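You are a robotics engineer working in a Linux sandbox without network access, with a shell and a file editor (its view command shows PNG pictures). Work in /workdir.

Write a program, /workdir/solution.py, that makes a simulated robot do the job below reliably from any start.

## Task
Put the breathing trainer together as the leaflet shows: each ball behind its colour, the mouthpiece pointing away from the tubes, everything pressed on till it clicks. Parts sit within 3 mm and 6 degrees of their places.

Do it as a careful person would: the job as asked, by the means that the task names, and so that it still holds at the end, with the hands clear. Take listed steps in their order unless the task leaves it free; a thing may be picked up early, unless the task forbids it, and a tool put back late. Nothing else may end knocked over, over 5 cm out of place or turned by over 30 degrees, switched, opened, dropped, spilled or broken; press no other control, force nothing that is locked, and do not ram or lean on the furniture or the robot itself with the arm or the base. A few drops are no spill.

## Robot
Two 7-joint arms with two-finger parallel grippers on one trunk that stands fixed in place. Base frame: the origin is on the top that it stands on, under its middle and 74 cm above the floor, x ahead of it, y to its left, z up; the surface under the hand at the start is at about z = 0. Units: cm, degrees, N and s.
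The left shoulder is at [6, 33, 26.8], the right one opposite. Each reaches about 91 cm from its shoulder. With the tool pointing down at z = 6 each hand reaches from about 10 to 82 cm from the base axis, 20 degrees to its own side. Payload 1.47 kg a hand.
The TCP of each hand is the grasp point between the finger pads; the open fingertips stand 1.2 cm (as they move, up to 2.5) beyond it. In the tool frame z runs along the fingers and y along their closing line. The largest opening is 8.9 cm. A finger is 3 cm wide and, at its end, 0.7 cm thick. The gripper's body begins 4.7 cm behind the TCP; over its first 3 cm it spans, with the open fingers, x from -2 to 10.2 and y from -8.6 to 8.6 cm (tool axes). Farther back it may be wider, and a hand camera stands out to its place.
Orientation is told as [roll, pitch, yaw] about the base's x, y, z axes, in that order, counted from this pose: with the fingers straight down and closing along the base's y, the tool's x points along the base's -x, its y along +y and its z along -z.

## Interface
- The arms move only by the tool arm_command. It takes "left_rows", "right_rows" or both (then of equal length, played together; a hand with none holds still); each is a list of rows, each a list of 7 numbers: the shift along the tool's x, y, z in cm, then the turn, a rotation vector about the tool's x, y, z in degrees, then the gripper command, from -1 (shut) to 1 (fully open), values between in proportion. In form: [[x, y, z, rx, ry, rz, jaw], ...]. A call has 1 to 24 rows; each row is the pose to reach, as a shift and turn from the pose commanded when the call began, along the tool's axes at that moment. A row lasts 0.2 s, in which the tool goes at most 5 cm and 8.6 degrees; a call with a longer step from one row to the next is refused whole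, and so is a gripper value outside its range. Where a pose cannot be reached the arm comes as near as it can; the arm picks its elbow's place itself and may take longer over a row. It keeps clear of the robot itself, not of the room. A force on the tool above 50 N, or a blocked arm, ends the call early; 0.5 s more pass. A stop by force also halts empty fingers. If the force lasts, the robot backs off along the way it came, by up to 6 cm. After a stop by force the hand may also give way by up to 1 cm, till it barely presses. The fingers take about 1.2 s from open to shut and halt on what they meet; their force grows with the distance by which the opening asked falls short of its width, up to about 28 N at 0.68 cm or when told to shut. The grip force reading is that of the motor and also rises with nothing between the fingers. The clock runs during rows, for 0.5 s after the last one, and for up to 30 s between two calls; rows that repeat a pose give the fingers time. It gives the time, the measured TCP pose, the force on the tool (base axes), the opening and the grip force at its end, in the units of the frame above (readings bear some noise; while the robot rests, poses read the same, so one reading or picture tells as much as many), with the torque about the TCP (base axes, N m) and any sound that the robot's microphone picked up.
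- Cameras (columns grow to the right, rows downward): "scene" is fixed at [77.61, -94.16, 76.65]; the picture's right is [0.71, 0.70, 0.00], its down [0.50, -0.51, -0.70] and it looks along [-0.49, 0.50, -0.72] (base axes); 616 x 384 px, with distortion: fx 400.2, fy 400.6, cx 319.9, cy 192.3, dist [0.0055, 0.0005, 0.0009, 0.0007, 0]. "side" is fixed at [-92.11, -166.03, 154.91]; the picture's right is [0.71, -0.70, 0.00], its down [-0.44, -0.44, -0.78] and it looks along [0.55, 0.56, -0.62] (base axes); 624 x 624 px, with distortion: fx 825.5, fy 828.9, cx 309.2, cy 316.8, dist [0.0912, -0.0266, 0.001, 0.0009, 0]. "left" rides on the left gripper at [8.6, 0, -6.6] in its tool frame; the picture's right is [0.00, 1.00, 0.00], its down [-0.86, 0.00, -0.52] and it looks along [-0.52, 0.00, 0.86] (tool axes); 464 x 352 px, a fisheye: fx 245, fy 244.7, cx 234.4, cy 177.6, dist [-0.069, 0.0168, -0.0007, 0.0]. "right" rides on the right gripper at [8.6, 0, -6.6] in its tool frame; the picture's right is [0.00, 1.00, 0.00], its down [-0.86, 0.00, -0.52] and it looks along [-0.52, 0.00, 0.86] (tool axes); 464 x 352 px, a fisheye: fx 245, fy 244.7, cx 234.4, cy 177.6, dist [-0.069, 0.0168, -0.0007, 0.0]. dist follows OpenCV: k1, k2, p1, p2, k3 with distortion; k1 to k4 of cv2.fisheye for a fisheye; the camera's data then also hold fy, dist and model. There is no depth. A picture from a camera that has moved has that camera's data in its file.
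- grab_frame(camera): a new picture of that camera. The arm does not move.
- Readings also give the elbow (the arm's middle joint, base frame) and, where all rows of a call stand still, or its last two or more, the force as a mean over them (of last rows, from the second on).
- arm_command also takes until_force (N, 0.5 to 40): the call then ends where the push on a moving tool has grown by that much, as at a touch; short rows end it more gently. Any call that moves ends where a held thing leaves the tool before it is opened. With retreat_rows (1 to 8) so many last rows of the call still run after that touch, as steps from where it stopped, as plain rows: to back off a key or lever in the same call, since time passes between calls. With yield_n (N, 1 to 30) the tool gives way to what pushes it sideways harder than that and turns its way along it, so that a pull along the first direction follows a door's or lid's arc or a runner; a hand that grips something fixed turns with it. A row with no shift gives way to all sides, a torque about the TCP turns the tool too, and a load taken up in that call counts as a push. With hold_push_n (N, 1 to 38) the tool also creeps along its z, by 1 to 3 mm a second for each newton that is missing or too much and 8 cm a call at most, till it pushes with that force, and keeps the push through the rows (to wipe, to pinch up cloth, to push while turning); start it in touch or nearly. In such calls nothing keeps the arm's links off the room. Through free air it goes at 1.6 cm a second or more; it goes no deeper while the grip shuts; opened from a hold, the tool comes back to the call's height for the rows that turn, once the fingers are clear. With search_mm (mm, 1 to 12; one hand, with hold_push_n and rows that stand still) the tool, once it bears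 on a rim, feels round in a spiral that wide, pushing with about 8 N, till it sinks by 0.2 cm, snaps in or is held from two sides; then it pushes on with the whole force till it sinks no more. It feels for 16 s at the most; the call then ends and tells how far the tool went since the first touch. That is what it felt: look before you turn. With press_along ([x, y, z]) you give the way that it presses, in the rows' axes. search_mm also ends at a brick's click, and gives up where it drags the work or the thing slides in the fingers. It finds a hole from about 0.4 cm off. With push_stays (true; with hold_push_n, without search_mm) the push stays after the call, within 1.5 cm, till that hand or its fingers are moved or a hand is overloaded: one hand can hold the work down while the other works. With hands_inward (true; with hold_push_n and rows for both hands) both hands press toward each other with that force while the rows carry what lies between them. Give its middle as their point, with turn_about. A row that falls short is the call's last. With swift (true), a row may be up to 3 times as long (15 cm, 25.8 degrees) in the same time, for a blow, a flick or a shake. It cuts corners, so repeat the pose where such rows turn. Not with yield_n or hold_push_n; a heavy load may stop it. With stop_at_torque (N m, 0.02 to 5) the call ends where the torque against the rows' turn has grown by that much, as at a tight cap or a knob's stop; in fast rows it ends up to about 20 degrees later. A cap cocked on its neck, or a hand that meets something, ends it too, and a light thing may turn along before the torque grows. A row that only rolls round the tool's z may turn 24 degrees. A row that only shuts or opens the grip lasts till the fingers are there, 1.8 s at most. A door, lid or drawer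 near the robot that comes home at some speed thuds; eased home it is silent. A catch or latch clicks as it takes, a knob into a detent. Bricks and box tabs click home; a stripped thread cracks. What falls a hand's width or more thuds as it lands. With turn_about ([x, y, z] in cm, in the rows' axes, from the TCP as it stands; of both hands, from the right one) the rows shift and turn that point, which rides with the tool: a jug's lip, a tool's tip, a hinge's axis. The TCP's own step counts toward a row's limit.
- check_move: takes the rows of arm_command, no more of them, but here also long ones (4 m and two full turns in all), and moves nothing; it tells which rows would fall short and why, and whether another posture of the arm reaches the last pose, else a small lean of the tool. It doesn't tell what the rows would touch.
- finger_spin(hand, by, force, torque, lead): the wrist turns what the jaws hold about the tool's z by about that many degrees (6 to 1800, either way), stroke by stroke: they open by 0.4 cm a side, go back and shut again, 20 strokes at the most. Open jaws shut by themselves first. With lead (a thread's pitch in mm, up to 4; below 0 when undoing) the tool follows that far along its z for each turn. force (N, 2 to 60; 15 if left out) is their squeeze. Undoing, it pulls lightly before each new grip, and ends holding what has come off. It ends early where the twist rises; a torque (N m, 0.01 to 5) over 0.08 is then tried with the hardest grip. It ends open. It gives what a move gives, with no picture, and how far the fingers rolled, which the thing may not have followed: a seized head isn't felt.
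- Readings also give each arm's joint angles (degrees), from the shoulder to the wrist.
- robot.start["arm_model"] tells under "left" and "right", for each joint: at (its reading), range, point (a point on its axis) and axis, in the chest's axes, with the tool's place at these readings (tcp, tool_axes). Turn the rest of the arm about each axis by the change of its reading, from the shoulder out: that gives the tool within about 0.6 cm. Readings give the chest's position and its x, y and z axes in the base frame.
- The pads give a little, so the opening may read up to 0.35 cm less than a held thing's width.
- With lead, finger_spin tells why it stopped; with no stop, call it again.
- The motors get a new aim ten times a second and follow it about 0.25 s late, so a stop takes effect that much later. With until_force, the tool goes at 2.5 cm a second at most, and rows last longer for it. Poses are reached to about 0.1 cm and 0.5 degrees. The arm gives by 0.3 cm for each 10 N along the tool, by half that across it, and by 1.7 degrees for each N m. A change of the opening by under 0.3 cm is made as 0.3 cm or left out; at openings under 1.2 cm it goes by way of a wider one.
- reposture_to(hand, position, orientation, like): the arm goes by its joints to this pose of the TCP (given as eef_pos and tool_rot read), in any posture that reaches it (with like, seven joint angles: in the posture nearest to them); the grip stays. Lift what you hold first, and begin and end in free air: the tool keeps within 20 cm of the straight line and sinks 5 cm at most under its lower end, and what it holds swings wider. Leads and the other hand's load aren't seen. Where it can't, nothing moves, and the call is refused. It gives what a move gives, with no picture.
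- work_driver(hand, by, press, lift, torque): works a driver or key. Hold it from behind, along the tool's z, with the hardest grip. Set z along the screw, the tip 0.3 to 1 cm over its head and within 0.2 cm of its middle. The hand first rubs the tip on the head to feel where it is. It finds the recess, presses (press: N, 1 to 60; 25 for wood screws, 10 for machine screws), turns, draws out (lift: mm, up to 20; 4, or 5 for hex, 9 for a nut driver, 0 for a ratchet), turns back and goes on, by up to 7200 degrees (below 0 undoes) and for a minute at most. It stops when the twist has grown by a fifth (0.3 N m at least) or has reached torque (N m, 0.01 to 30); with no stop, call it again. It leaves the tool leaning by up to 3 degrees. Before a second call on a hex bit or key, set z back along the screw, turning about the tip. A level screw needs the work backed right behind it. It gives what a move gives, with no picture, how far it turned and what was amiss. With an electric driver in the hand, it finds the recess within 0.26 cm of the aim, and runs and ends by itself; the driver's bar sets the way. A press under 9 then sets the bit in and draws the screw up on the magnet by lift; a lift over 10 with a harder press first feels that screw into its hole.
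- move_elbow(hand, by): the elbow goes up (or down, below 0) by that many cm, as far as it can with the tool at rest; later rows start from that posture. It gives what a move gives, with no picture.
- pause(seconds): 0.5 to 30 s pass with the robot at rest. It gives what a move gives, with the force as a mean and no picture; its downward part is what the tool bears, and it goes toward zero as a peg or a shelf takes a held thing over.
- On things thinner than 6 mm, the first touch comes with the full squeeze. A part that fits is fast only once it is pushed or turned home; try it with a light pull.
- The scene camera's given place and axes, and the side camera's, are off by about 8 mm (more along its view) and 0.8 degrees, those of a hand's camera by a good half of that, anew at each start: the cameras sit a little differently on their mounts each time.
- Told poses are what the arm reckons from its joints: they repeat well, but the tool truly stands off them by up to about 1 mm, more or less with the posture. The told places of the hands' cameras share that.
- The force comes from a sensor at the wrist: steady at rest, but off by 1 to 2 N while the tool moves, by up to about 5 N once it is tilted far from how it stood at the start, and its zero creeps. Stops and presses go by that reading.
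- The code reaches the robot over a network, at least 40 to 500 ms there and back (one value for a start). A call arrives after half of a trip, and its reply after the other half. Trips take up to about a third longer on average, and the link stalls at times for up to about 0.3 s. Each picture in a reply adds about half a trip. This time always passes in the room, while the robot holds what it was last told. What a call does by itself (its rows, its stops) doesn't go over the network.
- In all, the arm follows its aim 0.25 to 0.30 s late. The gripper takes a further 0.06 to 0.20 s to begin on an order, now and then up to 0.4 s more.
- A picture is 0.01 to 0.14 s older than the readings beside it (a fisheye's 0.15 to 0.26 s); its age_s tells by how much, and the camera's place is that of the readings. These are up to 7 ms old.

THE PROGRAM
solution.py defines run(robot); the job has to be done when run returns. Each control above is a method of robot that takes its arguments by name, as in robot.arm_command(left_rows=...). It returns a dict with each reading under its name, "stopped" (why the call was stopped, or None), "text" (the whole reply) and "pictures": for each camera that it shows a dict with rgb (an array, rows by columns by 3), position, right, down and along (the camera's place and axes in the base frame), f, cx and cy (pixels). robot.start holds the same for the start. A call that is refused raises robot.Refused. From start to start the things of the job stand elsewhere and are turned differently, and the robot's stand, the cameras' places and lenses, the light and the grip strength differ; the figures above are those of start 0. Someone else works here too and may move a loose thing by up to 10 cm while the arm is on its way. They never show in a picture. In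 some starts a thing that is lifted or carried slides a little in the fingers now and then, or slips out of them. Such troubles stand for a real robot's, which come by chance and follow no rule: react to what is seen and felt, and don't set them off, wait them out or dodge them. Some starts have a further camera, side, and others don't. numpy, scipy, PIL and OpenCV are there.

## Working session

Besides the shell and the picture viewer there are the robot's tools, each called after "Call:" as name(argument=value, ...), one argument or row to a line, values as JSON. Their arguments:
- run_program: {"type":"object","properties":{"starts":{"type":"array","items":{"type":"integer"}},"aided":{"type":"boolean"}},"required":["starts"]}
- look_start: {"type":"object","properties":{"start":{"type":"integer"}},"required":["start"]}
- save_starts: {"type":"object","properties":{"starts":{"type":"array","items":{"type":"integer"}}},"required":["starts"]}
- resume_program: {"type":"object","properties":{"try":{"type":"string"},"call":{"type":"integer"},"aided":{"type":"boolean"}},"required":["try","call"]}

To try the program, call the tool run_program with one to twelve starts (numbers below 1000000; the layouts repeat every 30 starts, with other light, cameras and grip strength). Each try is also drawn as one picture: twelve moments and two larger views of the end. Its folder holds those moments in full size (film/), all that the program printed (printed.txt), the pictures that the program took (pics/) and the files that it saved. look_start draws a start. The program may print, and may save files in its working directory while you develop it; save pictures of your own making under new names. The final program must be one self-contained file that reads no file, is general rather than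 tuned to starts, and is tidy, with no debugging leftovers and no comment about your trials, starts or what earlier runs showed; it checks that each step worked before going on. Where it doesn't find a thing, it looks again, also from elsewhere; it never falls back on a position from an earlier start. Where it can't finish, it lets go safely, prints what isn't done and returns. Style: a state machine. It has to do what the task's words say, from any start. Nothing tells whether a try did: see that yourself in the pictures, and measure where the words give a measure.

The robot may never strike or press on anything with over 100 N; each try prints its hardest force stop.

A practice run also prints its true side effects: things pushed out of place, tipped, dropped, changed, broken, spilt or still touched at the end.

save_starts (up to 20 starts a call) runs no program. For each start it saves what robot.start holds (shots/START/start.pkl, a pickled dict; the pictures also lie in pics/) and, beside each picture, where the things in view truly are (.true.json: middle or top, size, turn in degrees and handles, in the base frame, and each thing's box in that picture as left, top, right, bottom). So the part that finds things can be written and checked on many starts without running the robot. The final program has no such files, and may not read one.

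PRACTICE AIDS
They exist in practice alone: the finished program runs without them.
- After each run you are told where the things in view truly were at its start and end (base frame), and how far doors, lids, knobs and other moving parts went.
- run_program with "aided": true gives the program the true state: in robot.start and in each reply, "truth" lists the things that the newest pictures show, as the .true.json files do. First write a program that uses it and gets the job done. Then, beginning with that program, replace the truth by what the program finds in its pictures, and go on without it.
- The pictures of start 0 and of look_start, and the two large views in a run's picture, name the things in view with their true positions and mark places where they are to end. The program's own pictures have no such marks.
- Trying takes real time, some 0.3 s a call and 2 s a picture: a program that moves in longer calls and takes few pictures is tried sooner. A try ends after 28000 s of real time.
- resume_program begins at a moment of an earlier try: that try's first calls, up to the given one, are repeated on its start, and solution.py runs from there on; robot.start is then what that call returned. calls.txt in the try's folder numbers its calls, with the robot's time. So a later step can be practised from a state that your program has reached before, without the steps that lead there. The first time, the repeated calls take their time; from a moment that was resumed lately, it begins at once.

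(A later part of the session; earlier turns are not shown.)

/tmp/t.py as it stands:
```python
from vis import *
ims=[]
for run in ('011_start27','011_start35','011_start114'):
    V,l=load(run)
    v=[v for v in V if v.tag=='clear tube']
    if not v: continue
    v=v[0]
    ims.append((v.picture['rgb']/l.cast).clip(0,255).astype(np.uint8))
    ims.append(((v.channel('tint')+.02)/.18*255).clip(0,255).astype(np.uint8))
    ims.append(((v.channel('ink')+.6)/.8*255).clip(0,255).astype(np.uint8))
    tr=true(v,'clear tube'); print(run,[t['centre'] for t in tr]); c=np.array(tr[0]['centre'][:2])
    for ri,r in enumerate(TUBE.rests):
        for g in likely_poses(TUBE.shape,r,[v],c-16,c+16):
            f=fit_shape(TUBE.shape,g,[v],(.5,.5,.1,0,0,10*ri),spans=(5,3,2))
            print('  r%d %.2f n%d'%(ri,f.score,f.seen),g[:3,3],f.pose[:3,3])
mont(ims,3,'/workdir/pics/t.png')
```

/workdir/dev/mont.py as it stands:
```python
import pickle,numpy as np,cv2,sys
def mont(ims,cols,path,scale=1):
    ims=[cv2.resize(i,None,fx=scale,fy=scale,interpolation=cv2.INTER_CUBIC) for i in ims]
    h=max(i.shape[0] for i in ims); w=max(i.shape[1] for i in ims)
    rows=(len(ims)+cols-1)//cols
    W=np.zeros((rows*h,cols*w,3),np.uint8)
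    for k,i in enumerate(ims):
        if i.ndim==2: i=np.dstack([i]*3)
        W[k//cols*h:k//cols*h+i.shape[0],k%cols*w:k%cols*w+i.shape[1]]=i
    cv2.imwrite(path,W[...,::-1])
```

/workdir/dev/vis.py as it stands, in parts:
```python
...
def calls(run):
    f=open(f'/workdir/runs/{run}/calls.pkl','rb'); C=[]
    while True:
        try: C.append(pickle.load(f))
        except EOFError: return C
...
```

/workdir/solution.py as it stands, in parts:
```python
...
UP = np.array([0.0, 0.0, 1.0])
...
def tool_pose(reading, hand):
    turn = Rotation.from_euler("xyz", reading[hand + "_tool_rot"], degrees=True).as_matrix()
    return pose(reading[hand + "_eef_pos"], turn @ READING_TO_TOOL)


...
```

```bash
cd /workdir && cat dev/core.py dev/build.py dev/vis.py dev/replay.py dev/slides.py dev/truthscene.py dev/t_plan.py; ls runs runs/013*
```

```text
import sys; sys.path.insert(0,'/workdir/dev')
import build
open('/tmp/core_built.py','w').write(build.source())
exec(compile(build.source(),'/tmp/core_built.py','exec'))
np.set_printoptions(precision=2,suppress=True,linewidth=160)
import sys,glob
def source(hooks=()):
    s=''.join(open(f).read() for f in sorted(glob.glob('/workdir/src/*.py')))
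    for h in hooks: s+='\n'+open(f'/workdir/dev/hook_{h}.py').read()
    return s
if __name__=='__main__':
    out='/workdir/solution.py'
    open(out,'w').write(source(sys.argv[1:]).rstrip()+'\n')
from core import *
import pickle,glob
from mont import mont
def load(run,calib=True):
    L=pickle.load(open(f'/workdir/runs/{run}/log.pkl','rb'))
    for e in L:
        if 'tool' not in e: e['tool']=pose(e['p'],e['R'])
    lens=Lens.__new__(Lens); lens.mount=CAMERA.copy(); lens.offset=np.eye(4)
    V=[View(e['pic'],lens,e['gap']) for e in L]
    for v,e in zip(V,L): v.tag=e['tag']; v.truth=e['truth']; v.gap=e['gap']
    px=np.vstack([v.picture['rgb'][v.usable>0][::20] for v in V])+1.
    c=px/px.mean(1,keepdims=True); lens.cast=np.median(c,0)
    for k in range(3): lens.cast=np.median(c[norm(c-lens.cast,axis=1)<.06],0)
    return V,lens
def true(v,name): return [t for t in v.truth if t['name']==name]
def draw(v,items,scale=3,crop=None,blockers=()):
    im=(v.picture['rgb']/v.lens.cast).clip(0,255).astype(np.uint8); im=cv2.resize(im,None,fx=scale,fy=scale,interpolation=cv2.INTER_CUBIC); P=[]
    for shape,F in items:
        for piece in shape:
            if not piece.channel: continue
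            pts,px,n=edge_samples(piece,shape,F,v,list(blockers))
            if not len(px): continue
            o=edge_offsets(v,piece,px,n,3); P.append(px)
            for u,d in zip(px,o): cv2.circle(im,tuple(((u+.5)*scale-.5).round().astype(int)),1,(0,255,0) if abs(d)<1 else (255,0,255) if d==d else (255,0,0),-1)
    if crop and P:
        P=np.vstack(P); c=((P.min(0)+P.max(0))/2*scale).astype(int); x=np.clip(c[0]-crop//2,0,im.shape[1]-crop); y=np.clip(c[1]-crop//2,0,im.shape[0]-crop); im=im[y:y+crop,x:x+crop]
    return im
def yaw(F): return bearing(F[:3,0])
FLAT=(1,1,0,0,0,10)
from scipy.spatial import cKDTree
def outline(piece,F,v):
    a,b,o=piece.edges(apply(inv(F),v.camera[:3,3]))
    if not len(a): return None
    n=np.maximum(2,(norm(b-a,axis=1)/.15).astype(int)); i=np.repeat(np.arange(len(a)),n); t=np.concatenate([(np.arange(k)+.5)/k for k in n])
    P=a[i]+(b-a)[i]*t[:,None]; h,ah,ou=v.pixels(apply(F,[P,P+.01*unit((b-a)[i]),P+.01*o[i]]))
    N=unit((ah-h)[:,::-1]*(1,-1)); N*=np.where(((ou-h)*N).sum(1)<0,-1,1)[:,None]
    return h,N
def tune(fn,p,free,groups,iters=4,spans=(6,4,3,2),sig=.3,bias=False):
    if bias:
        f0=fn; free=list(free)+[len(p)]; p=list(p)+[0.]
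        def fn(p):
            S=f0(p[:-1])
            for s in S: s.bias=p[-1]*isinstance(s,Body)
            return S
    """groups: dicts with views,pose,freedom,calib,(pivot),(blockers)"""
    p=np.array(p,float); p0=p.copy()
    for it in range(iters):
        S=fn(p); M=[]; span=spans[min(it,len(spans)-1)]
        for g in groups:
            m=[]
            for v in g['views']:
                for k,piece in enumerate(S):
                    if not piece.channel: continue
                    pts,px,n=edge_samples(piece,S,g['pose'],v,g.get('blockers',[]))
                    if len(px):
                        o=edge_offsets(v,piece,px,n,span); ok=o==o
                        if ok.any(): m.append((v,k,(px+n*o[:,None])[ok]))
            M.append(m)
        def moved(g,d):
            pv=g.get('pivot',pose(g['pose'][:3,3])); return pv@small_move(d[:6])@inv(pv)@g['pose']
        def res(S,g,m,d):
            lens=g['views'][0].lens; o=lens.offset; lens.offset=o@small_move(d[6:]); F=moved(g,d); r=[]
            for v,k,u in m:
                h,N=outline(S[k],F,v); j=cKDTree(h).query(u)[1]; r.append(((h[j]-u)*N[j]).sum(1)+getattr(S[k],'bias',0))
            lens.offset=o; return np.concatenate(r)
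        z=np.zeros(12); nf=len(free); H=np.zeros((nf+12*len(groups),)*2); b=np.zeros(len(H)); R=[]
        SS=[fn(p+.02*np.eye(len(p))[k]*(20 if abs(p[k])>11.9 and k==5 else 1)) for k in free]; sc=np.array([(20 if abs(p[k])>11.9 and k==5 else 1) for k in free])
        for gi,(g,m) in enumerate(zip(groups,M)):
            r=res(S,g,m,z); R.append(r); sp=np.r_[g['freedom'],np.ones(6)*.4*g.get('calib',0)]
            J=[(res(s,g,m,z)-r)/.02 for s in SS]+[(res(S,g,m,.02*np.eye(12)[k])-r)/.02 if sp[k] else 0*r for k in range(12)]
            J=np.array(J).T; w=1/(1+(4*r/span)**2); ix=np.r_[np.arange(nf),nf+12*gi+np.arange(12)]
            H[np.ix_(ix,ix)]+=J.T*w@J; b[ix]+=J.T*w@r; H[ix[nf:],ix[nf:]]+=1/np.maximum(sp,1e-3)**2
        H[np.arange(nf),np.arange(nf)]+=1/sig**2
        d=-np.linalg.solve(H,b); p[free]+=d[:nf]*sc
        for gi,g in enumerate(groups):
            x=d[nf+12*gi:nf+12*gi+12]; g['pose']=moved(g,x); l=g['views'][0].lens; l.offset=l.offset@small_move(x[6:])
        R=np.concatenate(R)
        if it==iters-1: print(it,len(R),'med|r| %.3f'%np.median(abs(R)),p)
    return p
def calls(run):
    f=open(f'/workdir/runs/{run}/calls.pkl','rb'); C=[]
    while True:
        try: C.append(pickle.load(f))
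        except EOFError: return C
def views_of(run):
    """{call number: view}"""
    C=calls(run); lens=Lens(C[0]); txt=open(f'/workdir/runs/{run}/log.txt').read()
    m=re.search(r'lens \[(.*?)\] \[(.*?)\]',txt)
    if m: lens.offset=small_move(np.array(m[1].split(),float)); lens.cast=np.array(m[2].split(),float)
    V={}; gap=8.9
    for n,c in enumerate(C[1:],1):
        if isinstance(c[2],str): continue
        gap=c[2].get('right_finger_gap',gap)
        if c[0]=='grab_frame':
            v=V[n]=View(c[2]['pictures']['right'],lens,gap); v.truth=c[2].get('truth'); v.gap=gap; v.n=n; v.run=run
    return V
from vis import *
from truthscene import true_thing
KN={'tube':'clear tube','cover':'trainer cover','filter':'air filter','base':'trainer base'}
def episodes(run):
    """(kind name, [pick views], [held views]) from a log"""
    V=views_of(run); txt=open(f'/workdir/runs/{run}/log.txt').read().split('\n'); out=[]; cur=None
    for i,l in enumerate(txt):
        m=re.match(r"   plan \('([a-z ]+)'",l)
        if m: name=m[1]
        m=re.match(r'PICK call (\d+)',l)
        if m: n0=int(m[1])
        if l.startswith('   hold0'):
            ns=[n for n in V if n>n0][:3]; cur=(name,[V[n] for n in ns[:2]],[V[ns[2]]]); out.append(cur)
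        m=re.match(r'   hold .* n (\d+)$',l)
        if m: cur[2].append(V[int(m[1])])
    return out
def near_true(v,name):
    T=true(v,KN.get(name,name))
    return min(T,key=lambda t:norm(apply(inv(v.tool),t['centre'])-(0,0,4))) if T else None
def true_blockers(v,but):
    out=[]
    for t in v.truth:
        th=t is not but and true_thing(t)
        if th and th.kind is not TRAY: out+=bodies_at(th.pose,th.kind.shape)
    return out
def common(run):
    E=np.array([m.split() for m in re.findall(r'track base True .* err \[(.*?)\]',open(f'/workdir/runs/{run}/log.txt').read())],float)
    return np.median(E,0)
from vis import *
import sys
NAMES=('clear tube','red ball','yellow ball','green ball','trainer cover','air filter','mouthpiece')
def scan(run):
    C=calls(run); held=None; out=[]; pos={}
    for n,c in enumerate(C[1:],1):
        if isinstance(c[2],str): continue
        r=c[2]
        if 'right_eef_pos' in r: tool=tool_pose(r,'right'); gap=r['right_finger_gap']; grip=r['right_finger_force']
        if 'heard' in r.get('text','') and 'snap' not in r['text']: out.append(f"  n{n} {c[0]} {re.findall('heard:.*',r['text'])} z{tool[2,3]:.0f}")
        if r.get('stopped') and 'as much as was asked' not in r['stopped']: out.append(f"  n{n} {c[0]} STOP {r['stopped'][:110]}")
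        if not (grip>15 and gap>1.5): held=None
        elif c[0]=='grab_frame' and r.get('truth'):
            T=[t for t in r['truth'] if t['name'] in NAMES]
            if not T: continue
            t=min(T,key=lambda t:norm(apply(inv(tool),t['centre'])-(0,0,2))); p=apply(inv(tool),t['centre'])
            if norm(p)>8: continue
            if held is None: held=(p,t['name'],n)
            elif norm(p-held[0])>0.28: out.append(f"  n{n} {t['name']} slid {p-held[0]} since n{held[2]} tilt {t['tilt']} up-in-tool {UP@tool[:3,:3]}"); held=(p,t['name'],n)
            else: held=(held[0],held[1],n)
    return out
for run in sys.argv[1:]:
    print(run); print('\n'.join(scan(run)[:14]))
from core import *
import json,glob
def truth_of(s):
    T={}
    for f in glob.glob(f'/workdir/shots/{s}/pics/*.true.json'):
        d=json.load(open(f)); d=d if isinstance(d,list) else d.get('things',d)
        for t in d:
            if 'size' in t: T[(t['name'],round(t['centre'][0]),round(t['centre'][1]))]=t
    return list(T.values())
def true_thing(t):
    n=t['name']; c=np.array(t['centre'],float); y=t.get('yaw',0)
    if n=='trainer base': return Thing(BASE,level(c[0],c[1],c[2]-6.85,y))
    if n=='peg drainer': return Thing(TRAY,level(c[0],c[1],0,y))
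    if n=='clear tube': return Thing(TUBE,level(c[0],c[1],c[2]-5.75))
    if 'ball' in n: return Thing(BALLS[n.split()[0]],level(*c))
    if n=='trainer cover': return Thing(COVER,level(c[0],c[1],c[2]-.9,y))
    if n=='air filter': return Thing(FILTER,level(c[0],c[1],c[2]-1.92))
    if n=='mouthpiece':
        if t['tilt']>45: return Thing(MOUTHPIECE,level(c[0],c[1],0,y+171)@MOUTHPIECE.rests[1].pose)
        return Thing(MOUTHPIECE,level(*c,y)@pose((0,1.05,-1.55)))
def scene_of(s):
    sc=Scene(); T=truth_of(s); sc.leaflet=None
    for t in T:
        th=true_thing(t)
        if th: sc.loose.append(th)
        if t['name']=='leaflet':
            sheet=level(*t['centre'][:2],0,t['yaw']+90)@level(-10.3)@pose(turn=rot_y(LEAFLET_TILT))
            sc.leaflet=put(sheet,[box(12,LEAFLET_WIDTH+42,0,LEAFLET_LENGTH,6,20)])[0]
    return sc
from truthscene import *
import time,sys
from multiprocessing import Pool
def desc(v): 
    z=v.tool[:3,2]; return '%d/%.1f'%(between(z,-UP),v.cost)
def one(s):
    sc=scene_of(s)
    if sc.leaflet is None:
        sheet=level(47,-45,0,0)@pose(turn=rot_y(LEAFLET_TILT)); sc.leaflet=put(sheet,[box(12,LEAFLET_WIDTH+42,0,LEAFLET_LENGTH,6,20)])[0]
    ys=[t.pose[1,3] for t in sc.loose]; g=sc.grid; sc.bare=(g.y>min(ys)-6)&(g.y<max(ys)+8)&(g.x<46)
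    base=sc.of_kind(BASE)[0]; out=[]; t0=time.time(); steps=leaflet_steps(COLOURS)
    for st in steps:
        th=sc.of_kind(st.kind)[0]
        for k in range(4):
            P=plan_next(sc,th,steps,())
            if not P: out.append(st.kind.name[:3]+' NONE'); break
            t,r=P.thing,P.route
            if P.to_seat:
                if r.cost>5: out.append(st.kind.name[:3]+' '+desc(r.pick)+'>'+desc(r.place))
                break
            out.append('move %s (%.0f,%.0f,%.0f)>(%.0f,%.0f,%.0f) '%(r.kind.name[:3],*t.pose[:2,3],bearing(t.pose[:3,1])-90,*r.place.part[:2,3],bearing(r.place.part[:3,0]))+desc(r.pick)+'>'+desc(r.place)); t.pose=r.place.part
        sc.loose.remove(th); sc.seated.append(st)
    return '%d %.0fs '%(s,time.time()-t0)+' | '.join(out)
if __name__=='__main__':
    for l in Pool(2).imap(one,[int(a) for a in sys.argv[1:]] or range(30)): print(l,flush=True)
runs:
002_start1
004_start3
005_start0
005_start3
006_start0
007_start16
008_start16
009_start26
010_start26
011_start114
011_start27
011_start35
011_start62
012_start31
012_start46
013_start31
013_start32
013_start34
013_start46
013_start49
013_start57

runs/013_start31:
calls.pkl
calls.txt
film
film.png
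log.txt
pics
printed.txt
solution.py

runs/013_start32:
calls.pkl
calls.txt
film
film.png
log.txt
pics
printed.txt
solution.py

runs/013_start34:
calls.pkl
calls.txt
film
film.png
log.txt
pics
printed.txt
solution.py

runs/013_start46:
calls.pkl
calls.txt
film
film.png
log.txt
pics
printed.txt
solution.py

runs/013_start49:
calls.pkl
calls.txt
film
film.png
log.txt
pics
printed.txt
solution.py

runs/013_start57:
calls.pkl
calls.txt
film
film.png
log.txt
pics
printed.txt
solution.py
```

```bash
cd /workdir && cut -c1-190 runs/013_start32/log.txt | head -50; echo ......; cut -c1-170 runs/013_start49/log.txt | tail -60; cat dev/t.py
```

```text
PREPARE call 0 t 0.0 cpu 0
SURVEY call 3 t 6.5 cpu 0
   leaflet [39.75 -15.00 0.00] True
   spot base 6 views [0.96 0.27 0.19 0.16 0.11]  ['err [0.25 -0.06 -0.05] dyaw -0.8']
CHOOSE call 21 t None cpu 2
STUDY_BASE call 21 t None cpu 2
   spot tray 6 views [0.96 0.94 0.89 0.86 0.85]  ['err [0.02 0.02 -0.25] dyaw 0.1 tilt 0.0/0', 'err [24.87 -41.85 0.14] dyaw -32.1 tilt 0.0/0']
   spot cover 6 views [0.99 0.51 0.29 0.14 0.14]  ['err [0.16 -0.00 0.09] dyaw 0.5 tilt 0.0/0']
   spot filter 6 views [0.44 0.18 0.15 0.12 0.10]  []
   spot mouthpiece 6 views [0.89 0.47 0.41 0.29 0.25]  ['err [0.11 -0.08 -0.03] tilt 94.0/94']
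   spot red ball 6 views [1.00 1.00 0.69 0.48 0.00]  ['err [0.10 0.04 -0.08]']
   spot yellow ball 6 views [1.00 0.95 0.67 0.00 0.00]  ['err [0.09 -0.09 -0.03]']
   spot green ball 6 views [1.00 1.00 0.16 0.00 0.00]  ['err [0.11 0.06 -0.13]']
   lens [0.05 -0.49 0.61 -0.61 -0.28 -0.46] [1.05 1.01 0.94] err [0.15 0.00 -0.05] dyaw -0.4 ['red ball', 'yellow ball', 'green ball']
CHOOSE call 34 t None cpu 9
FIND call 34 t None cpu 9
   spot filter 2 views [0.95 0.11 0.09 0.08 0.07]  []
   spot tube 2 views [1.00 1.00 0.98 0.58 0.54]  ['err [0.08 -0.00 -0.03] tilt 0.0/0', 'err [0.08 0.06 0.02] tilt 0.0/0', 'err [0.09 -0.04 0.01] tilt 0.0/0']
CHOOSE call 40 t None cpu 10
   plan ('tube', True, 'lean 0>0 cost 0.1', '[28.88 11.60 0.62]', '[11.67 -6.83 1.65]')
PICK call 40 t None cpu 13
   track tube True 0.63/103 err [0.21 -0.03 -0.24] tilt 0.0/0
   track tube True 0.61/189 0.60/291 err [0.11 -0.01 -0.08] tilt 0.0/0
   closed 2.71 27.7 [-0.1, 0.1, 0.4]
   hold0 0.58/153 bias [0.03 -0.06 -0.04 -0.66 -0.11 -0.00] err [-0.09 0.07 0.08] tilt 0.0/0
CARRY call 53 t 90.3 cpu 13
   hold 1 0.49/153 saw [-0.02 -0.00 0.01 -0.00 -0.21 -0.00]  gap 2.71 err [-0.11 0.06 0.07] tilt 0.1/0 n 55
ALIGN call 56 t 96.4 cpu 13
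   hold 1 0.52/150 saw [-0.13 -0.00 0.11 -0.00 -0.33 -0.00] SLID [-0.13 -0.00 0.11 -0.00 -0.33 -0.00] gap 2.71 err [-0.06 0.08 0.13] tilt 0.4/0 n 58
   track base True 0.99/176 err [0.14 0.01 -0.05] dyaw -0.4
   hold 1 0.88/103 saw [-0.22 -0.00 0.15 -0.00 -2.28 -0.03] SLID [-0.22 -0.00 0.15 -0.00 -2.28 -0.03] gap 2.71 err [-0.51 0.03 0.33] tilt 2.3/0 n 61
   track base True 0.95/219 0.96/395 err [0.13 -0.00 -0.05] dyaw -0.4
PRESS_ON call 61 t None cpu 14
   sink True [1.44 6.00] short [-0.02 0.04 0.34] F [-0.2, -0.6, 0.6]  [] n 63
   sink True [1.43 6.00] short [-0.21 0.08 0.32] F [0.1, -0.3, 0.5]  [] n 66
   sink True [1.35 6.00] short [0.28 -0.16 0.35] F [0.2, 0.1, 0.2]  [] n 71
   sink True [1.39 6.00] short [-0.07 -0.27 0.36] F [0.3, -0.4, 0.7]  [] n 74
   sink True [1.43 6.00] short [0.08 0.25 0.35] F [0.1, -0.5, 0.5]  [] n 77
   sink True [1.45 6.00] short [-0.40 -0.17 0.34] F [0.2, -0.1, 0.3]  [] n 80
   sink True [1.36 6.00] short [0.42 0.09 0.36] F [0.1, -0.4, 0.6]  [] n 85
   sink True [1.38 6.00] short [-0.15 0.37 0.35] F [0.0, -0.3, -0.1]  [] n 88
   sink True [1.46 6.00] short [0.20 -0.30 0.36] F [0.1, -0.6, 0.7]  [] n 91
   sink True [1.35 6.00] short [-0.39 0.17 0.32] F [0.3, -0.5, 0.6]  [] n 97
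   sink True [1.43 6.00] short [0.43 -0.17 0.39] F [0.2, -0.6, 0.6]  [] n 100
   !! Trouble the tube did not find its seat | call 101 tool [12.42 -7.16 13.36] gap 2.71 None [0.2, -0.2, -0.4]
RECOVER call 101 t 159.8 cpu 14
CHOOSE call 102 t 162.0 cpu 14
CARRY call 102 t 162.0 cpu 14
   hold 1 0.57/148 saw [-0.06 -0.00 0.06 0.00 0.08 0.00]  gap 2.71 err [-0.53 0.01 0.25] tilt 0.2/3 n 104
ALIGN call 105 t 165.9 cpu 14
......
   hold 1 0.41/136 saw [-0.29 0.00 0.13 -0.00 1.93 -0.00]  gap 2.6 err [-0.16 0.18 0.03] dyaw 0.4 n 338
SET_DOWN call 339 t 541.1 cpu 61
   hold 1 0.47/134 saw [-0.37 -0.00 0.17 0.00 2.33 0.00]  gap 2.6 err [0.02 0.13 -0.03] dyaw 0.3 n 341
   hold 37 0.30/137 saw [-0.33 0.00 0.41 -0.00 3.75 0.00]  gap 2.6 err [-0.09 0.12 -0.26] dyaw -0.2 n 344
   sink True [1.30 2.50] short [-0.00 0.08 0.54] F [0.1, -0.2, -2.2]  [] n 346
CHOOSE call 348 t 552.3 cpu 62
   plan ('tube', False, 'lean 11>11 cost 15.6', '[31.91 -24.36 1.35]', '[32.71 -41.07 1.35]')
PICK call 348 t 552.3 cpu 79
   track tube False 0.01/119 err [-14.57 0.03 -6.65] tilt 90.0/9
   !! Trouble the tube is not where it was | call 352 tool [23.52 -28.79 19.41] gap 4.32 None None
RECOVER call 352 t None cpu 79
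CHOOSE call 352 t None cpu 79
FIND call 352 t None cpu 79
   spot tube 2 views [1.00 1.00 1.00 0.84 0.83]  []
   spot tube 6 views [0.98 0.93 0.92 0.90 0.89]  ['err [-4.28 -20.80 -6.53] tilt 90.0/9', 'err [-3.22 -23.36 -6.88] tilt 90.0/9']
CHOOSE call 376 t None cpu 83
   plan None
   !! Trouble the tube is not where it was | call 376 tool [21.46 -71.07 32.56] gap 4.32 None None
RECOVER call 376 t None cpu 105
CHOOSE call 376 t None cpu 105
FIND call 376 t None cpu 105
   spot tube 2 views [0.89 0.55 0.24 0.18 0.16]  []
   spot tube 6 views [1.00 1.00 0.92 0.91 0.90]  ['err [-4.24 -20.84 -6.49] tilt 90.0/9']
CHOOSE call 400 t None cpu 109
   plan None
   !! Trouble the tube is not where it was | call 400 tool [25.45 9.20 32.54] gap 4.32 None None
RECOVER call 400 t None cpu 132
CHOOSE call 400 t None cpu 132
FIND call 400 t None cpu 132
   spot tube 2 views [0.90 0.57 0.21 0.21 0.15]  []
   spot tube 6 views [1.00 1.00 0.93 0.93 0.90]  ['err [-3.27 -23.40 -6.97] tilt 90.0/9']
CHOOSE call 424 t None cpu 136
   plan None
   !! Trouble the tube is not where it was | call 424 tool [25.43 9.21 32.57] gap 4.32 None None
RECOVER call 424 t None cpu 158
CHOOSE call 424 t None cpu 158
FIND call 424 t None cpu 158
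   spot tube 2 views [0.94 0.61 0.50 0.23 0.21]  []
   spot tube 6 views [0.98 0.97 0.93 0.93 0.91]  []
   spot tube 1 views [1.00 0.23 0.13 0.12 0.09]  []
   spot tube 1 views [1.00 1.00 0.38 0.36 0.16]  ['err [-2.75 -3.93 -6.68] tilt 90.0/9']
CHOOSE call 454 t None cpu 163
   plan ('base', False, 'lean 0>0 cost 0.1', '[39.00 -24.00 0.00]', '[36.00 -18.00 0.00]')
PICK call 454 t None cpu 164
   track base True 0.70/108 err [-0.00 -0.05 -0.05] dyaw -0.9
   track base True 0.77/104 0.70/213 err [0.01 -0.04 -0.05] dyaw -0.9
   closed 2.6 27.7 [1.3, -1.3, 0.2]
   hold0 0.39/88 bias [0.00 0.00 0.00 0.00 0.00 0.00] err [0.10 0.15 0.07] dyaw 0.1
CARRY call 467 t 786.5 cpu 164
   hold 1 0.38/136 saw [-0.18 0.00 0.20 0.00 0.44 0.00]  gap 2.6 err [0.11 0.12 0.02] dyaw -0.8 n 469
SET_DOWN call 470 t 788.7 cpu 164
   hold 1 0.38/134 saw [-0.26 -0.00 0.13 -0.00 1.25 -0.00]  gap 2.6 err [0.09 0.05 0.04] dyaw -0.8 n 472
   hold 1 0.41/136 saw [-0.24 0.00 0.14 -0.00 1.17 -0.00]  gap 2.6 err [0.13 0.05 0.03] dyaw -0.3 n 475
   sink True [1.30 2.50] short [-0.00 -0.07 0.00] F [-0.1, 0.3, -2.4]  [] n 477
CHOOSE call 479 t 800.1 cpu 164
   plan ('tube', False, 'lean 0>15 cost 9.5', '[32.90 -30.94 1.32]', '[30.09 -30.25 1.32]')
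PICK call 479 t 800.1 cpu 189
   track tube False 0.04/132 err [0.25 -10.33 -6.68] tilt 90.0/9
   !! Trouble the tube is not where it was | call 483 tool [42.44 -31.11 19.36] gap 4.32 None None
GIVE_UP call 483 t None cpu 189
from replay import *
import os
def fn(p):
    return [Body([corners((-p[11], p[11]), (-p[12], p[12]), (p[13], p[14]))], "blue")]+BASE.shape[1:3]+[Ring("spot", "dark", p[7], p[8], p[9],p[10])]+[Ring("spot", "paint", p[6], p[4], x,p[3]) for x in p[:3]]
G=[]
for run in sorted(r for r in os.listdir('/workdir/runs') if r.startswith('013')):
    V=views_of(run); ns=sorted(V); sets=[[V[n] for n in ns[6:10]]]
    for name,P,H in episodes(run):
        if name in('filter','mouthpiece') and len(H)>3: sets.append(H[2:4])
    for k,vs in enumerate(sets):
        t=true(vs[-1],'trainer base')[0]; b=true_thing(t); bl=true_blockers(vs[-1],t)
        f=fit_shape(BASE.shape,shifted(b.pose,-UP*b.pose[2,3]),vs,FLAT,bl)
        G.append(dict(views=vs,pose=f.pose,freedom=(1,1,0,0,0,5),blockers=bl,calib=0 if k else .3))
p=[-4.9,-1.1,2.34,-.22,1.46,0,.47,.9,2.7,4.8,-3.0,7.54,5.34,.45,1.46]
p=tune(fn,p,[0,1,2,3,4,6,7,8,9,10],G,iters=5)
print([round(fit_shape(fn(p),g['pose'],g['views'][-1:],FLAT,g['blockers']).score,2) for g in G])
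```

```bash
cd /workdir && cut -c1-200 runs/013_start31/log.txt | grep -v "^   track base True" | sed -n 1,175p
```

```text
PREPARE call 0 t 0.0 cpu 0
SURVEY call 3 t 7.0 cpu 0
   leaflet [48.75 -48.00 0.00] True
   spot base 6 views [0.84 0.23 0.16 0.14 0.14]  ['err [0.43 -0.57 -0.05] dyaw 0.8']
CHOOSE call 21 t None cpu 2
STUDY_BASE call 21 t None cpu 2
   spot tray 6 views [0.98 0.98 0.93 0.92 0.87]  ['err [0.22 0.00 -0.23] dyaw 0.3 tilt 0.0/0', 'err [-3.12 41.44 0.37] dyaw -150.7 tilt 0.0/0', 'err [-1.12 39.46 0.34] dyaw -60.7 tilt 0.0/0']
   spot cover 6 views [0.82 0.48 0.46 0.43 0.38]  ['err [0.15 0.01 0.23] dyaw 0.0 tilt 0.0/0']
   spot filter 6 views [0.57 0.24 0.22 0.19 0.15]  ['err [0.17 -0.09 0.25] tilt 0.0/0']
   spot mouthpiece 6 views [0.88 0.48 0.42 0.40 0.00]  ['err [0.25 -0.06 0.01] dyaw 1.2 tilt 0.0/0']
   spot red ball 6 views [0.97 0.97 0.37 0.36 0.33]  ['err [0.13 -0.04 -0.21]']
   spot yellow ball 6 views [1.00 0.95 0.27 0.00 0.00]  ['err [0.16 0.03 -0.20]']
   spot green ball 6 views [1.00 1.00 0.56 0.50 0.50]  ['err [0.17 0.02 -0.20]']
   lens [-0.41 0.35 -1.02 -0.23 0.13 0.08] [1.02 1.02 0.95] err [0.10 -0.02 -0.05] dyaw 0.8 ['red ball', 'yellow ball', 'green ball']
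CHOOSE call 34 t None cpu 9
FIND call 34 t None cpu 9
   spot tube 2 views [1.00 1.00 1.00 0.92 0.62]  ['err [0.12 0.13 0.07] tilt 0.0/0', 'err [0.12 0.06 0.06] tilt 0.0/0', 'err [0.12 0.08 0.03] tilt 0.0/0']
CHOOSE call 40 t None cpu 10
   plan ('tube', True, 'lean 11>11 cost 1.3', '[33.92 -34.42 0.68]', '[14.48 -44.93 1.65]')
PICK call 40 t None cpu 13
   track tube True 0.63/103 err [-0.06 -0.07 -0.37] tilt 0.0/0
   track tube True 0.69/158 0.64/263 err [0.06 0.05 -0.01] tilt 0.0/0
   closed 2.72 28.1 [-0.1, 0.0, 0.7]
   hold0 0.63/71 bias [-0.11 0.01 -0.03 0.12 0.16 -0.00] err [0.22 0.05 -0.04] tilt 0.1/0
CARRY call 53 t 86.1 cpu 13
   hold 1 0.59/122 saw [-0.02 0.00 0.02 0.00 0.06 -0.00]  gap 2.72 err [0.21 0.02 -0.13] tilt 0.1/0 n 55
ALIGN call 56 t 89.6 cpu 13
   hold 37 0.36/137 saw [-0.16 0.00 0.14 -0.00 -0.67 0.00] SLID [-0.16 0.00 0.14 -0.00 -0.67 0.00] gap 2.72 err [-0.04 -0.13 0.11] tilt 0.8/0 n 58
   hold 1 0.60/93 saw [-0.01 0.00 0.01 0.00 0.04 -0.00]  gap 2.72 err [-0.12 -0.08 0.13] tilt 0.2/1 n 61
PRESS_ON call 61 t None cpu 14
   sink True [1.39 6.00] short [0.03 -0.01 0.58] F [-0.4, 0.3, 1.1]  [] n 63
   sink True [1.57 6.00] short [-0.21 0.20 0.45] F [-0.4, -0.2, 1.1]  [] n 66
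   sink True [1.56 6.00] short [0.17 -0.24 0.56] F [0.0, 0.3, 1.0]  [] n 69
   sink True [1.48 6.00] short [-0.21 -0.09 0.61] F [-0.4, 0.2, 0.9]  [] n 72
   sink True [1.56 6.00] short [0.25 0.07 0.56] F [-0.6, 0.2, 0.7]  [] n 75
   sink True [1.48 6.00] short [-0.45 0.05 0.58] F [-0.1, 0.1, 0.9]  [] n 79
   sink True [1.59 6.00] short [0.34 -0.09 0.58] F [0.0, 0.1, 0.9]  [] n 82
   sink True [1.57 6.00] short [0.16 0.34 0.59] F [-0.2, 0.3, 1.4]  [] n 87
   sink True [1.50 6.00] short [-0.04 -0.36 0.56] F [-0.3, 0.1, 1.0]  [] n 90
   sink True [1.52 6.00] short [-0.31 0.46 0.57] F [-0.6, 0.3, 1.5]  [] n 93
   sink True [1.58 6.00] short [0.30 -0.43 0.58] F [0.0, 0.1, 0.7]  [] n 96
   !! Trouble the tube did not find its seat | call 97 tool [15.04 -45.56 13.35] gap 2.72 None [-0.4, -0.1, 0.2]
RECOVER call 97 t 149.7 cpu 14
CHOOSE call 98 t 151.8 cpu 14
CARRY call 98 t 151.8 cpu 14
   hold 37 0.41/138 saw [-0.04 0.00 0.04 -0.00 -0.38 0.00]  gap 2.72 err [-0.02 -0.07 0.11] tilt 0.2/1 n 100
ALIGN call 101 t 154.9 cpu 15
   hold 37 0.42/138 saw [-0.04 0.00 0.04 -0.00 -0.40 0.00]  gap 2.72 err [-0.06 -0.15 0.07] tilt 0.2/1 n 103
   hold 1 0.63/94 saw [0.00 0.00 0.01 -0.00 -0.21 0.00]  gap 2.72 err [-0.04 -0.06 0.09] tilt 0.2/0 n 106
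PRESS_ON call 106 t None cpu 16
   sink True [1.41 6.00] short [0.03 -0.04 0.55] F [-0.3, 0.1, 0.8]  [] n 108
   sink True [1.48 6.00] short [-0.21 0.18 0.43] F [-0.9, -0.2, 1.2]  [] n 111
   sink True [1.49 6.00] short [0.19 -0.21 0.56] F [-0.2, 0.3, 1.3]  [] n 114
   sink True [1.48 6.00] short [-0.23 -0.14 0.58] F [0.1, 0.2, 1.1]  [] n 117
   sink True [1.49 6.00] short [0.21 0.08 0.58] F [-0.3, 0.2, 1.1]  [] n 120
   sink True [1.54 6.00] short [-0.37 0.11 0.40] F [-0.7, -0.3, 0.3]  [] n 125
   sink True [1.48 6.00] short [0.39 -0.14 0.59] F [-0.2, 0.2, 1.1]  [] n 128
   sink True [1.47 6.00] short [0.02 0.31 0.56] F [-0.2, 0.1, 0.2]  [] n 131
   sink True [1.50 6.00] short [-0.00 -0.54 0.56] F [-0.3, 0.4, 0.8]  [] n 134
   sink True [1.45 6.00] short [-0.25 0.38 0.58] F [-0.3, 0.2, 1.1]  [] n 137
   sink True [1.46 6.00] short [0.35 -0.47 0.58] F [0.1, 0.0, 0.9]  [] n 140
   !! Trouble the tube did not find its seat | call 141 tool [15.06 -45.59 13.36] gap 2.72 None [-0.4, 0.2, -0.1]
RECOVER call 141 t 213.1 cpu 16
CHOOSE call 142 t 215.3 cpu 16
CARRY call 142 t 215.3 cpu 16
   hold 37 0.35/138 saw [-0.00 0.00 0.01 -0.00 -0.31 0.00] SLID [0.10 -0.00 -0.08 0.00 0.44 -0.00] gap 2.72 err [0.08 -0.13 -0.02] tilt 0.6/0 n 144
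ALIGN call 145 t 218.5 cpu 16
   hold 37 0.41/138 saw [-0.11 0.00 0.11 -0.00 -0.75 0.00] SLID [-0.11 0.00 0.11 -0.00 -0.75 0.00] gap 2.72 err [-0.04 -0.10 0.15] tilt 0.7/0 n 147
   hold 1 0.61/94 saw [-0.18 0.00 0.16 -0.00 -1.10 0.00] SLID [-0.18 0.00 0.16 -0.00 -1.10 0.00] gap 2.72 err [-0.30 -0.08 0.33] tilt 0.9/1 n 150
PRESS_ON call 150 t None cpu 17
   sink True [1.38 6.00] short [-0.02 -0.01 0.41] F [-0.4, 0.4, 1.0]  [] n 152
   sink True [1.40 6.00] short [-0.17 0.21 0.41] F [-0.2, 0.2, 1.5]  [] n 155
   sink True [1.40 6.00] short [0.19 -0.21 0.42] F [-0.2, 0.2, 0.8]  [] n 158
   sink True [1.45 6.00] short [-0.17 -0.14 0.42] F [-0.4, 0.1, 1.0]  [] n 161
   sink True [1.42 6.00] short [0.15 0.13 0.43] F [-0.2, 0.1, 1.1]  [] n 164
   sink True [1.48 6.00] short [-0.34 0.02 0.40] F [-0.3, 0.2, 1.1]  [] n 167
   sink True [1.40 6.00] short [0.43 0.03 0.43] F [-0.3, 0.2, 0.6]  [] n 170
   sink True [1.45 6.00] short [-0.05 0.37 0.42] F [-0.4, 0.3, 1.1]  [] n 173
   sink True [1.46 6.00] short [0.13 -0.42 0.45] F [-0.3, 0.2, 1.0]  [] n 177
   sink True [1.45 6.00] short [-0.55 0.35 0.25] F [-0.3, 0.2, 0.9]  [] n 180
   sink True [0.34 22.00] short [-0.32 0.26 -0.28] F [-1.1, 0.0, 1.4] CLICK ['heard: snap'] n 181
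CHOOSE call 183 t 281.1 cpu 17
   plan ('tube', True, 'lean 11>11 cost 0.9', '[36.82 -29.17 0.72]', '[16.63 -48.03 1.65]')
PICK call 183 t 281.1 cpu 20
   track tube True 0.62/105 err [-0.03 0.14 -0.10] tilt 0.0/0
   track tube True 0.75/178 0.68/283 err [0.00 0.09 -0.04] tilt 0.0/0
   closed 2.72 27.9 [0.2, 0.1, 0.8]
   hold0 0.76/137 bias [-0.16 0.02 0.00 0.02 0.39 -0.00] err [0.21 -0.10 -0.02] tilt 0.2/0
CARRY call 196 t 306.2 cpu 21
   hold 1 0.67/138 saw [0.01 0.00 0.00 -0.00 -0.15 0.00]  gap 2.72 err [0.18 -0.04 -0.01] tilt 0.3/0 n 198
ALIGN call 199 t 309.8 cpu 21
   hold 1 0.54/130 saw [0.04 -0.00 -0.03 -0.00 -0.45 0.00]  gap 2.72 err [0.16 -0.15 -0.02] tilt 0.2/0 n 201
   hold 1 0.66/71 saw [-0.05 0.00 0.04 -0.00 -1.34 0.00] SLID [-0.05 0.00 0.04 -0.00 -1.34 0.00] gap 2.72 err [-0.05 -0.17 0.05] tilt 1.2/0 n 204
PRESS_ON call 204 t None cpu 21
   sink True [1.41 6.00] short [-0.06 -0.08 0.62] F [-0.4, 0.0, 0.8]  [] n 206
   sink True [1.64 6.00] short [-0.23 0.19 0.46] F [-0.5, -0.4, 0.3]  [] n 209
   sink True [1.54 6.00] short [0.20 -0.19 0.64] F [0.1, 0.0, 0.5]  [] n 212
   sink True [1.52 6.00] short [-0.20 -0.05 0.51] F [0.0, 0.3, 0.8]  [] n 216
   sink True [1.62 6.00] short [0.27 0.07 0.53] F [0.1, -0.1, 0.7]  [] n 220
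   sink True [1.56 6.00] short [-0.36 0.13 0.51] F [-0.1, 0.0, 1.0]  [] n 223
   sink True [1.59 6.00] short [0.45 -0.08 0.56] F [-0.1, 0.0, 0.7]  [] n 226
   sink True [1.56 6.00] short [0.08 0.38 0.54] F [-0.1, 0.2, 1.1]  [] n 230
   sink True [1.64 6.00] short [-0.01 -0.42 0.54] F [-0.2, -0.2, 1.0]  [] n 233
   sink True [1.55 6.00] short [-0.33 0.40 0.53] F [-0.1, -0.3, 0.3]  [] n 236
   sink True [1.51 6.00] short [0.35 -0.44 0.55] F [-0.1, -0.1, 0.5]  [] n 239
   !! Trouble the tube did not find its seat | call 240 tool [17.08 -48.58 13.31] gap 2.68 None [-0.2, -0.3, 0.2]
RECOVER call 240 t 370.7 cpu 21
CHOOSE call 241 t 372.8 cpu 21
CARRY call 241 t 372.8 cpu 21
   hold 37 0.42/130 saw [0.21 -0.00 -0.14 -0.00 -1.48 0.00] SLID [0.21 -0.00 -0.14 -0.00 -1.48 0.00] gap 2.68 err [0.01 -0.09 0.03] tilt 1.5/1 n 243
ALIGN call 244 t 375.9 cpu 22
   hold 37 0.46/130 saw [-0.03 0.00 0.03 -0.00 -0.26 0.00]  gap 2.68 err [0.05 -0.06 0.04] tilt 0.4/0 n 246
   hold 1 0.58/54 saw [-0.02 0.00 0.01 -0.00 -0.68 0.00]  gap 2.68 err [0.05 -0.15 0.00] tilt 0.2/1 n 249
PRESS_ON call 249 t None cpu 23
   sink True [1.35 6.00] short [0.02 -0.07 0.61] F [-0.2, 0.0, 0.8]  [] n 252
   sink True [1.57 6.00] short [-0.20 0.10 0.06] F [0.0, 0.2, 1.0]  [] n 255
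   sink True [0.16 22.00] short [-0.12 -0.02 -0.07] F [-0.7, -0.7, 1.0] CLICK ['heard: snap'] n 256
CHOOSE call 258 t 401.4 cpu 23
   plan ('tube', True, 'lean 0>0 cost 0.8', '[39.72 -23.94 0.71]', '[18.86 -51.12 1.65]')
PICK call 258 t 401.4 cpu 25
   track tube True 0.71/95 err [0.13 -0.13 -0.28] tilt 0.0/0
   track tube True 0.69/169 0.69/266 err [0.10 -0.06 -0.07] tilt 0.0/0
   closed 2.72 28.2 [-0.2, 0.0, 0.6]
   hold0 0.73/137 bias [-0.09 0.03 -0.05 1.41 0.10 -0.00] err [0.05 0.12 0.03] tilt 0.1/1
CARRY call 271 t 426.8 cpu 25
   hold 1 0.66/140 saw [0.01 0.00 0.00 0.00 0.30 -0.01]  gap 2.72 err [0.04 0.07 -0.03] tilt 0.1/1 n 273
ALIGN call 274 t 430.9 cpu 25
   hold 1 0.60/87 saw [-0.15 0.00 0.13 -0.00 -1.33 0.03] SLID [-0.15 0.00 0.13 -0.00 -1.33 0.03] gap 2.72 err [-0.23 -0.10 0.13] tilt 1.4/1 n 276
   hold 1 0.84/29 saw [0.04 -0.00 -0.03 -0.00 -0.30 0.01]  gap 2.72 err [-0.18 -0.05 0.15] tilt 0.1/1 n 279
PRESS_ON call 279 t None cpu 26
   sink True [1.43 6.00] short [-0.01 -0.11 0.48] F [-0.1, -0.2, 0.7]  [] n 281
   sink True [1.45 6.00] short [-0.09 0.18 0.39] F [-0.3, -0.1, 0.7]  [] n 284
   sink True [1.51 6.00] short [0.11 -0.21 0.41] F [-0.3, 0.1, 1.0]  [] n 288
   sink True [1.49 6.00] short [-0.18 -0.10 0.42] F [-0.1, -0.2, 0.8]  [] n 291
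   sink True [1.37 6.00] short [0.23 0.12 0.40] F [0.0, 0.0, 0.7]  [] n 295
   sink True [1.43 6.00] short [-0.38 0.06 0.39] F [0.0, -0.3, 0.9]  [] n 298
   sink True [1.38 6.00] short [0.38 -0.09 0.41] F [0.1, -0.3, 0.6]  [] n 301
   sink True [1.45 6.00] short [0.10 0.36 0.42] F [-0.1, -0.4, 0.2]  [] n 304
   sink True [1.43 6.00] short [-0.09 -0.45 0.40] F [-0.1, 0.1, 1.1]  [] n 307
   sink True [1.39 6.00] short [-0.35 0.49 0.39] F [-0.1, -0.2, 1.2]  [] n 310
   sink True [1.44 6.00] short [0.39 -0.44 0.39] F [0.0, 0.3, 0.8]  [] n 313
   !! Trouble the tube did not find its seat | call 314 tool [19.28 -51.54 13.31] gap 2.68 None [-0.1, -0.4, -0.1]
RECOVER call 314 t 491.9 cpu 26
CHOOSE call 315 t 494.0 cpu 26
CARRY call 315 t 494.0 cpu 26
   hold 1 0.68/84 saw [0.06 -0.00 -0.09 -0.00 -1.20 0.03]  gap 2.68 err [-0.16 -0.08 0.21] tilt 0.2/0 n 317
ALIGN call 318 t 496.4 cpu 26
   hold 1 0.66/86 saw [0.06 -0.00 -0.08 -0.00 -1.28 0.03]  gap 2.68 err [-0.12 -0.11 0.21] tilt 0.2/0 n 320
   hold 1 0.74/30 saw [0.09 -0.00 -0.13 -0.00 -1.21 0.03]  gap 2.68 err [-0.12 -0.11 0.31] tilt 0.1/0 n 323
PRESS_ON call 323 t None cpu 26
   sink True [1.33 6.00] short [-0.02 -0.10 0.40] F [-0.1, -0.2, 0.8]  [] n 325
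   sink True [1.38 6.00] short [-0.18 0.18 0.27] F [-0.7, -0.8, 0.6]  [] n 328
   sink True [1.37 6.00] short [0.23 -0.20 0.40] F [-0.1, -0.1, 1.1]  [] n 331
   sink True [1.38 6.00] short [-0.19 -0.13 0.39] F [-0.1, 0.1, 0.9]  [] n 334
   sink True [1.41 6.00] short [0.18 0.11 0.40] F [-0.1, 0.2, 0.9]  [] n 337
   sink True [1.39 6.00] short [-0.31 0.06 0.30] F [0.8, 0.1, 0.9]  [] n 340
   sink True [1.42 6.00] short [0.41 -0.08 0.39] F [-0.1, 0.1, 0.7]  [] n 343
   sink True [1.38 6.00] short [0.13 0.40 0.37] F [-0.2, -0.3, 1.0]  [] n 346
   sink True [1.41 6.00] short [-0.02 -0.39 0.39] F [-0.2, -0.2, 1.0]  [] n 349
   sink True [1.41 6.00] short [-0.29 0.47 0.37] F [0.1, -0.3, 0.7]  [] n 352
   sink True [1.38 6.00] short [0.28 -0.44 0.41] F [-0.5, 0.7, 0.8]  [] n 356
   !! Trouble the tube did not find its seat | call 357 tool [19.42 -51.73 13.41] gap 2.68 None [0.2, 0.2, 0.0]
RECOVER call 357 t 555.9 cpu 26
CHOOSE call 358 t 558.0 cpu 26
CARRY call 358 t 558.0 cpu 26
   hold 1 0.70/82 saw [0.07 -0.00 -0.09 -0.00 -1.87 0.05] SLID [0.07 -0.00 -0.09 -0.00 -1.87 0.05] gap 2.68 err [-0.20 -0.07 0.10] tilt 2.1/1 n 360
ALIGN call 361 t 560.6 cpu 26
   hold 1 0.70/80 saw [0.04 -0.00 -0.04 0.00 0.35 -0.01]  gap 2.68 err [-0.13 -0.10 0.13] tilt 0.2/1 n 363
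   hold 1 0.82/24 saw [0.05 -0.00 -0.04 -0.00 -0.47 0.01]  gap 2.68 err [-0.17 -0.16 0.19] tilt 0.2/1 n 366
PRESS_ON call 366 t None cpu 27
   sink True [1.34 6.00] short [0.10 -0.05 0.47] F [-0.4, 0.0, 0.9]  [] n 368
   sink True [1.44 6.00] short [-0.21 0.17 0.39] F [-0.6, 0.2, 0.4]  [] n 371
   sink True [1.42 6.00] short [0.13 -0.25 0.44] F [-0.1, 0.4, 0.6]  [] n 374
   sink True [1.47 6.00] short [-0.16 -0.18 0.48] F [-0.3, -0.1, 0.8]  [] n 378
   sink True [1.40 6.00] short [0.19 0.11 0.46] F [-0.4, 0.3, 0.7]  [] n 381
```

```bash
cd /workdir && sed -n 58,68p runs/013_start31/calls.txt | cut -c1-200; grep -n "search" -r dev/*.py | head; cd dev; python3 - <<'E'
from vis import *
C=calls('013_start31')
for n in (62,63): print(n,C[n][0],{k:(v if k!='right_rows' else (len(v),v[-1])) for k,v in C[n][1].items()}); print(C[n][2]['text'][:900])
E
```

```text
58 90.9 s grab_frame
59 97.4 s arm_command
60 98.5 s pause
61 98.7 s grab_frame
62 100.1 s arm_command
63 102.1 s arm_command
64 103.0 s arm_command
65 104.0 s arm_command
66 106.6 s arm_command
67 107.5 s arm_command
68 108.5 s arm_command
dev/vis.py:88:    m=re.search(r'lens \[(.*?)\] \[(.*?)\]',txt)
62 arm_command {'right_rows': (1, [0.13945379793590007, 0.07119999599227178, 1.0776593166415154, -0.05045260256994041, -0.13128039524716967, -0.2828873428793735, -1.0]), 'until_force': 6.0}
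t: 100.1
left_eef_pos: [26.02, 60.06, 42.01]
left_tool_rot: [0.2, 0.0, -120.3]
left_ft_force: [-0.1, 0.7, -0.2]
left_torque: [-0.12, -0.01, 0.0]
left_finger_gap: 8.88
left_finger_force: 0.0
left_joint angles: [-77.7, -25.8, 16.8, 108.6, 7.5, 96.3, -2.0]
left_elbow: [5.69, 24.58, 55.38]
right_eef_pos: [14.74, -45.16, 13.25]
right_tool_rot: [0.0, -10.1, 125.0]
right_ft_force: [-0.1, -0.1, 0.4]
right_torque: [-0.01, -0.04, 0.0]
right_finger_gap: 2.72
right_finger_force: 28.0
right_joint angles: [-53.1, -59.3, -1.5, 174.2, -1.1, 75.2, 1.6]
right_elbow: [-7.58, -15.11, 46.3]
right joints allow a turn about the tool's z of: [160.0, -160.0]
chest position: [0.02, -0.0, 26.81]
chest axes: [[1.0, 0.0, 0.0], [0.0, 1.0, 0.0], [0.0, 0.0, 1.0]]
63 arm_command {'right_rows': (21, [0.2955656370282141, 0.0, 1.6592960137307518, 0, 0, 0, -1.0]), 'until_force': 6.0}
t: 102.1
left_eef_pos: [26.01, 60.06, 42.01]
left_tool_rot: [0.2, 0.0, -120.3]
left_ft_force: [-0.2, 0.5, 0.0]
left_torque: [-0.08, -0.03, 0.0]
left_finger_gap: 8.88
left_finger_force: 0.0
left_joint angles: [-77.7, -25.8, 16.8, 108.6, 7.5, 96.3, -2.0]
left_elbow: [5.69, 24.58, 55.38]
right_eef_pos: [14.74, -45.18, 13.04]
right_tool_rot: [-0.1, -10.2, 125.0]
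right_ft_force: [-0.4, 0.3, 1.1]
right_torque: [0.0, -0.03, 0.0]
right_finger_gap: 2.72
right_finger_force: 28.3
right_joint angles: [-53.1, -58.9, -1.6, 174.4, -1.1, 74.7, 1.6]
right_elbow: [-7.6, -15.2, 46.41]
right joints allow a turn about the tool's z of: [160.0, -160.0]
chest position: [0.02, -0.0, 26.81]
chest axes: [[1.0, 0.0, 0.0], [0.0, 1.0, 0.0], [0.0, 0.0, 1.0]]
stopped in row 7 (right hand): the force on the tool changed by as much as was asked; the commanded pose now lies on the row's line, as far along as the tool got
```

```bash
cd /workdir && cp solution.py /tmp/solution_013.py && cat > dev/hook_search.py <<'E'
def run(robot):
    def show(tag):
        r=robot.grab_frame(camera='right')
        print(tag,[(t['name'],t['centre'],t.get('yaw'),t.get('tilt')) for t in r.get('truth',[]) if t['name'] in('trainer base','clear tube','air filter','mouthpiece','trainer cover')])
    r=robot.pause(seconds=0.5); tool=tool_pose(r,'right'); show('before')
    way=(-UP@tool[:3,:3]).tolist()
    r=robot.arm_command(right_rows=[[*(np.array(way)*d).tolist(),0,0,0,-1] for d in np.linspace(0,1.6,21)[1:]],until_force=3)
    print(r['t'],r['right_eef_pos'],r['right_ft_force'],r['stopped'])
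    r=robot.arm_command(right_rows=[[0,0,0,0,0,0,-1]]*4,hold_push_n=21,search_mm=6,press_along=way)
    print('\n'.join(l for l in r['text'].split('\n') if not l.startswith(('left','chest'))))
    show('after')
E
python3 dev/build.py search
```

```text
(no output)
```

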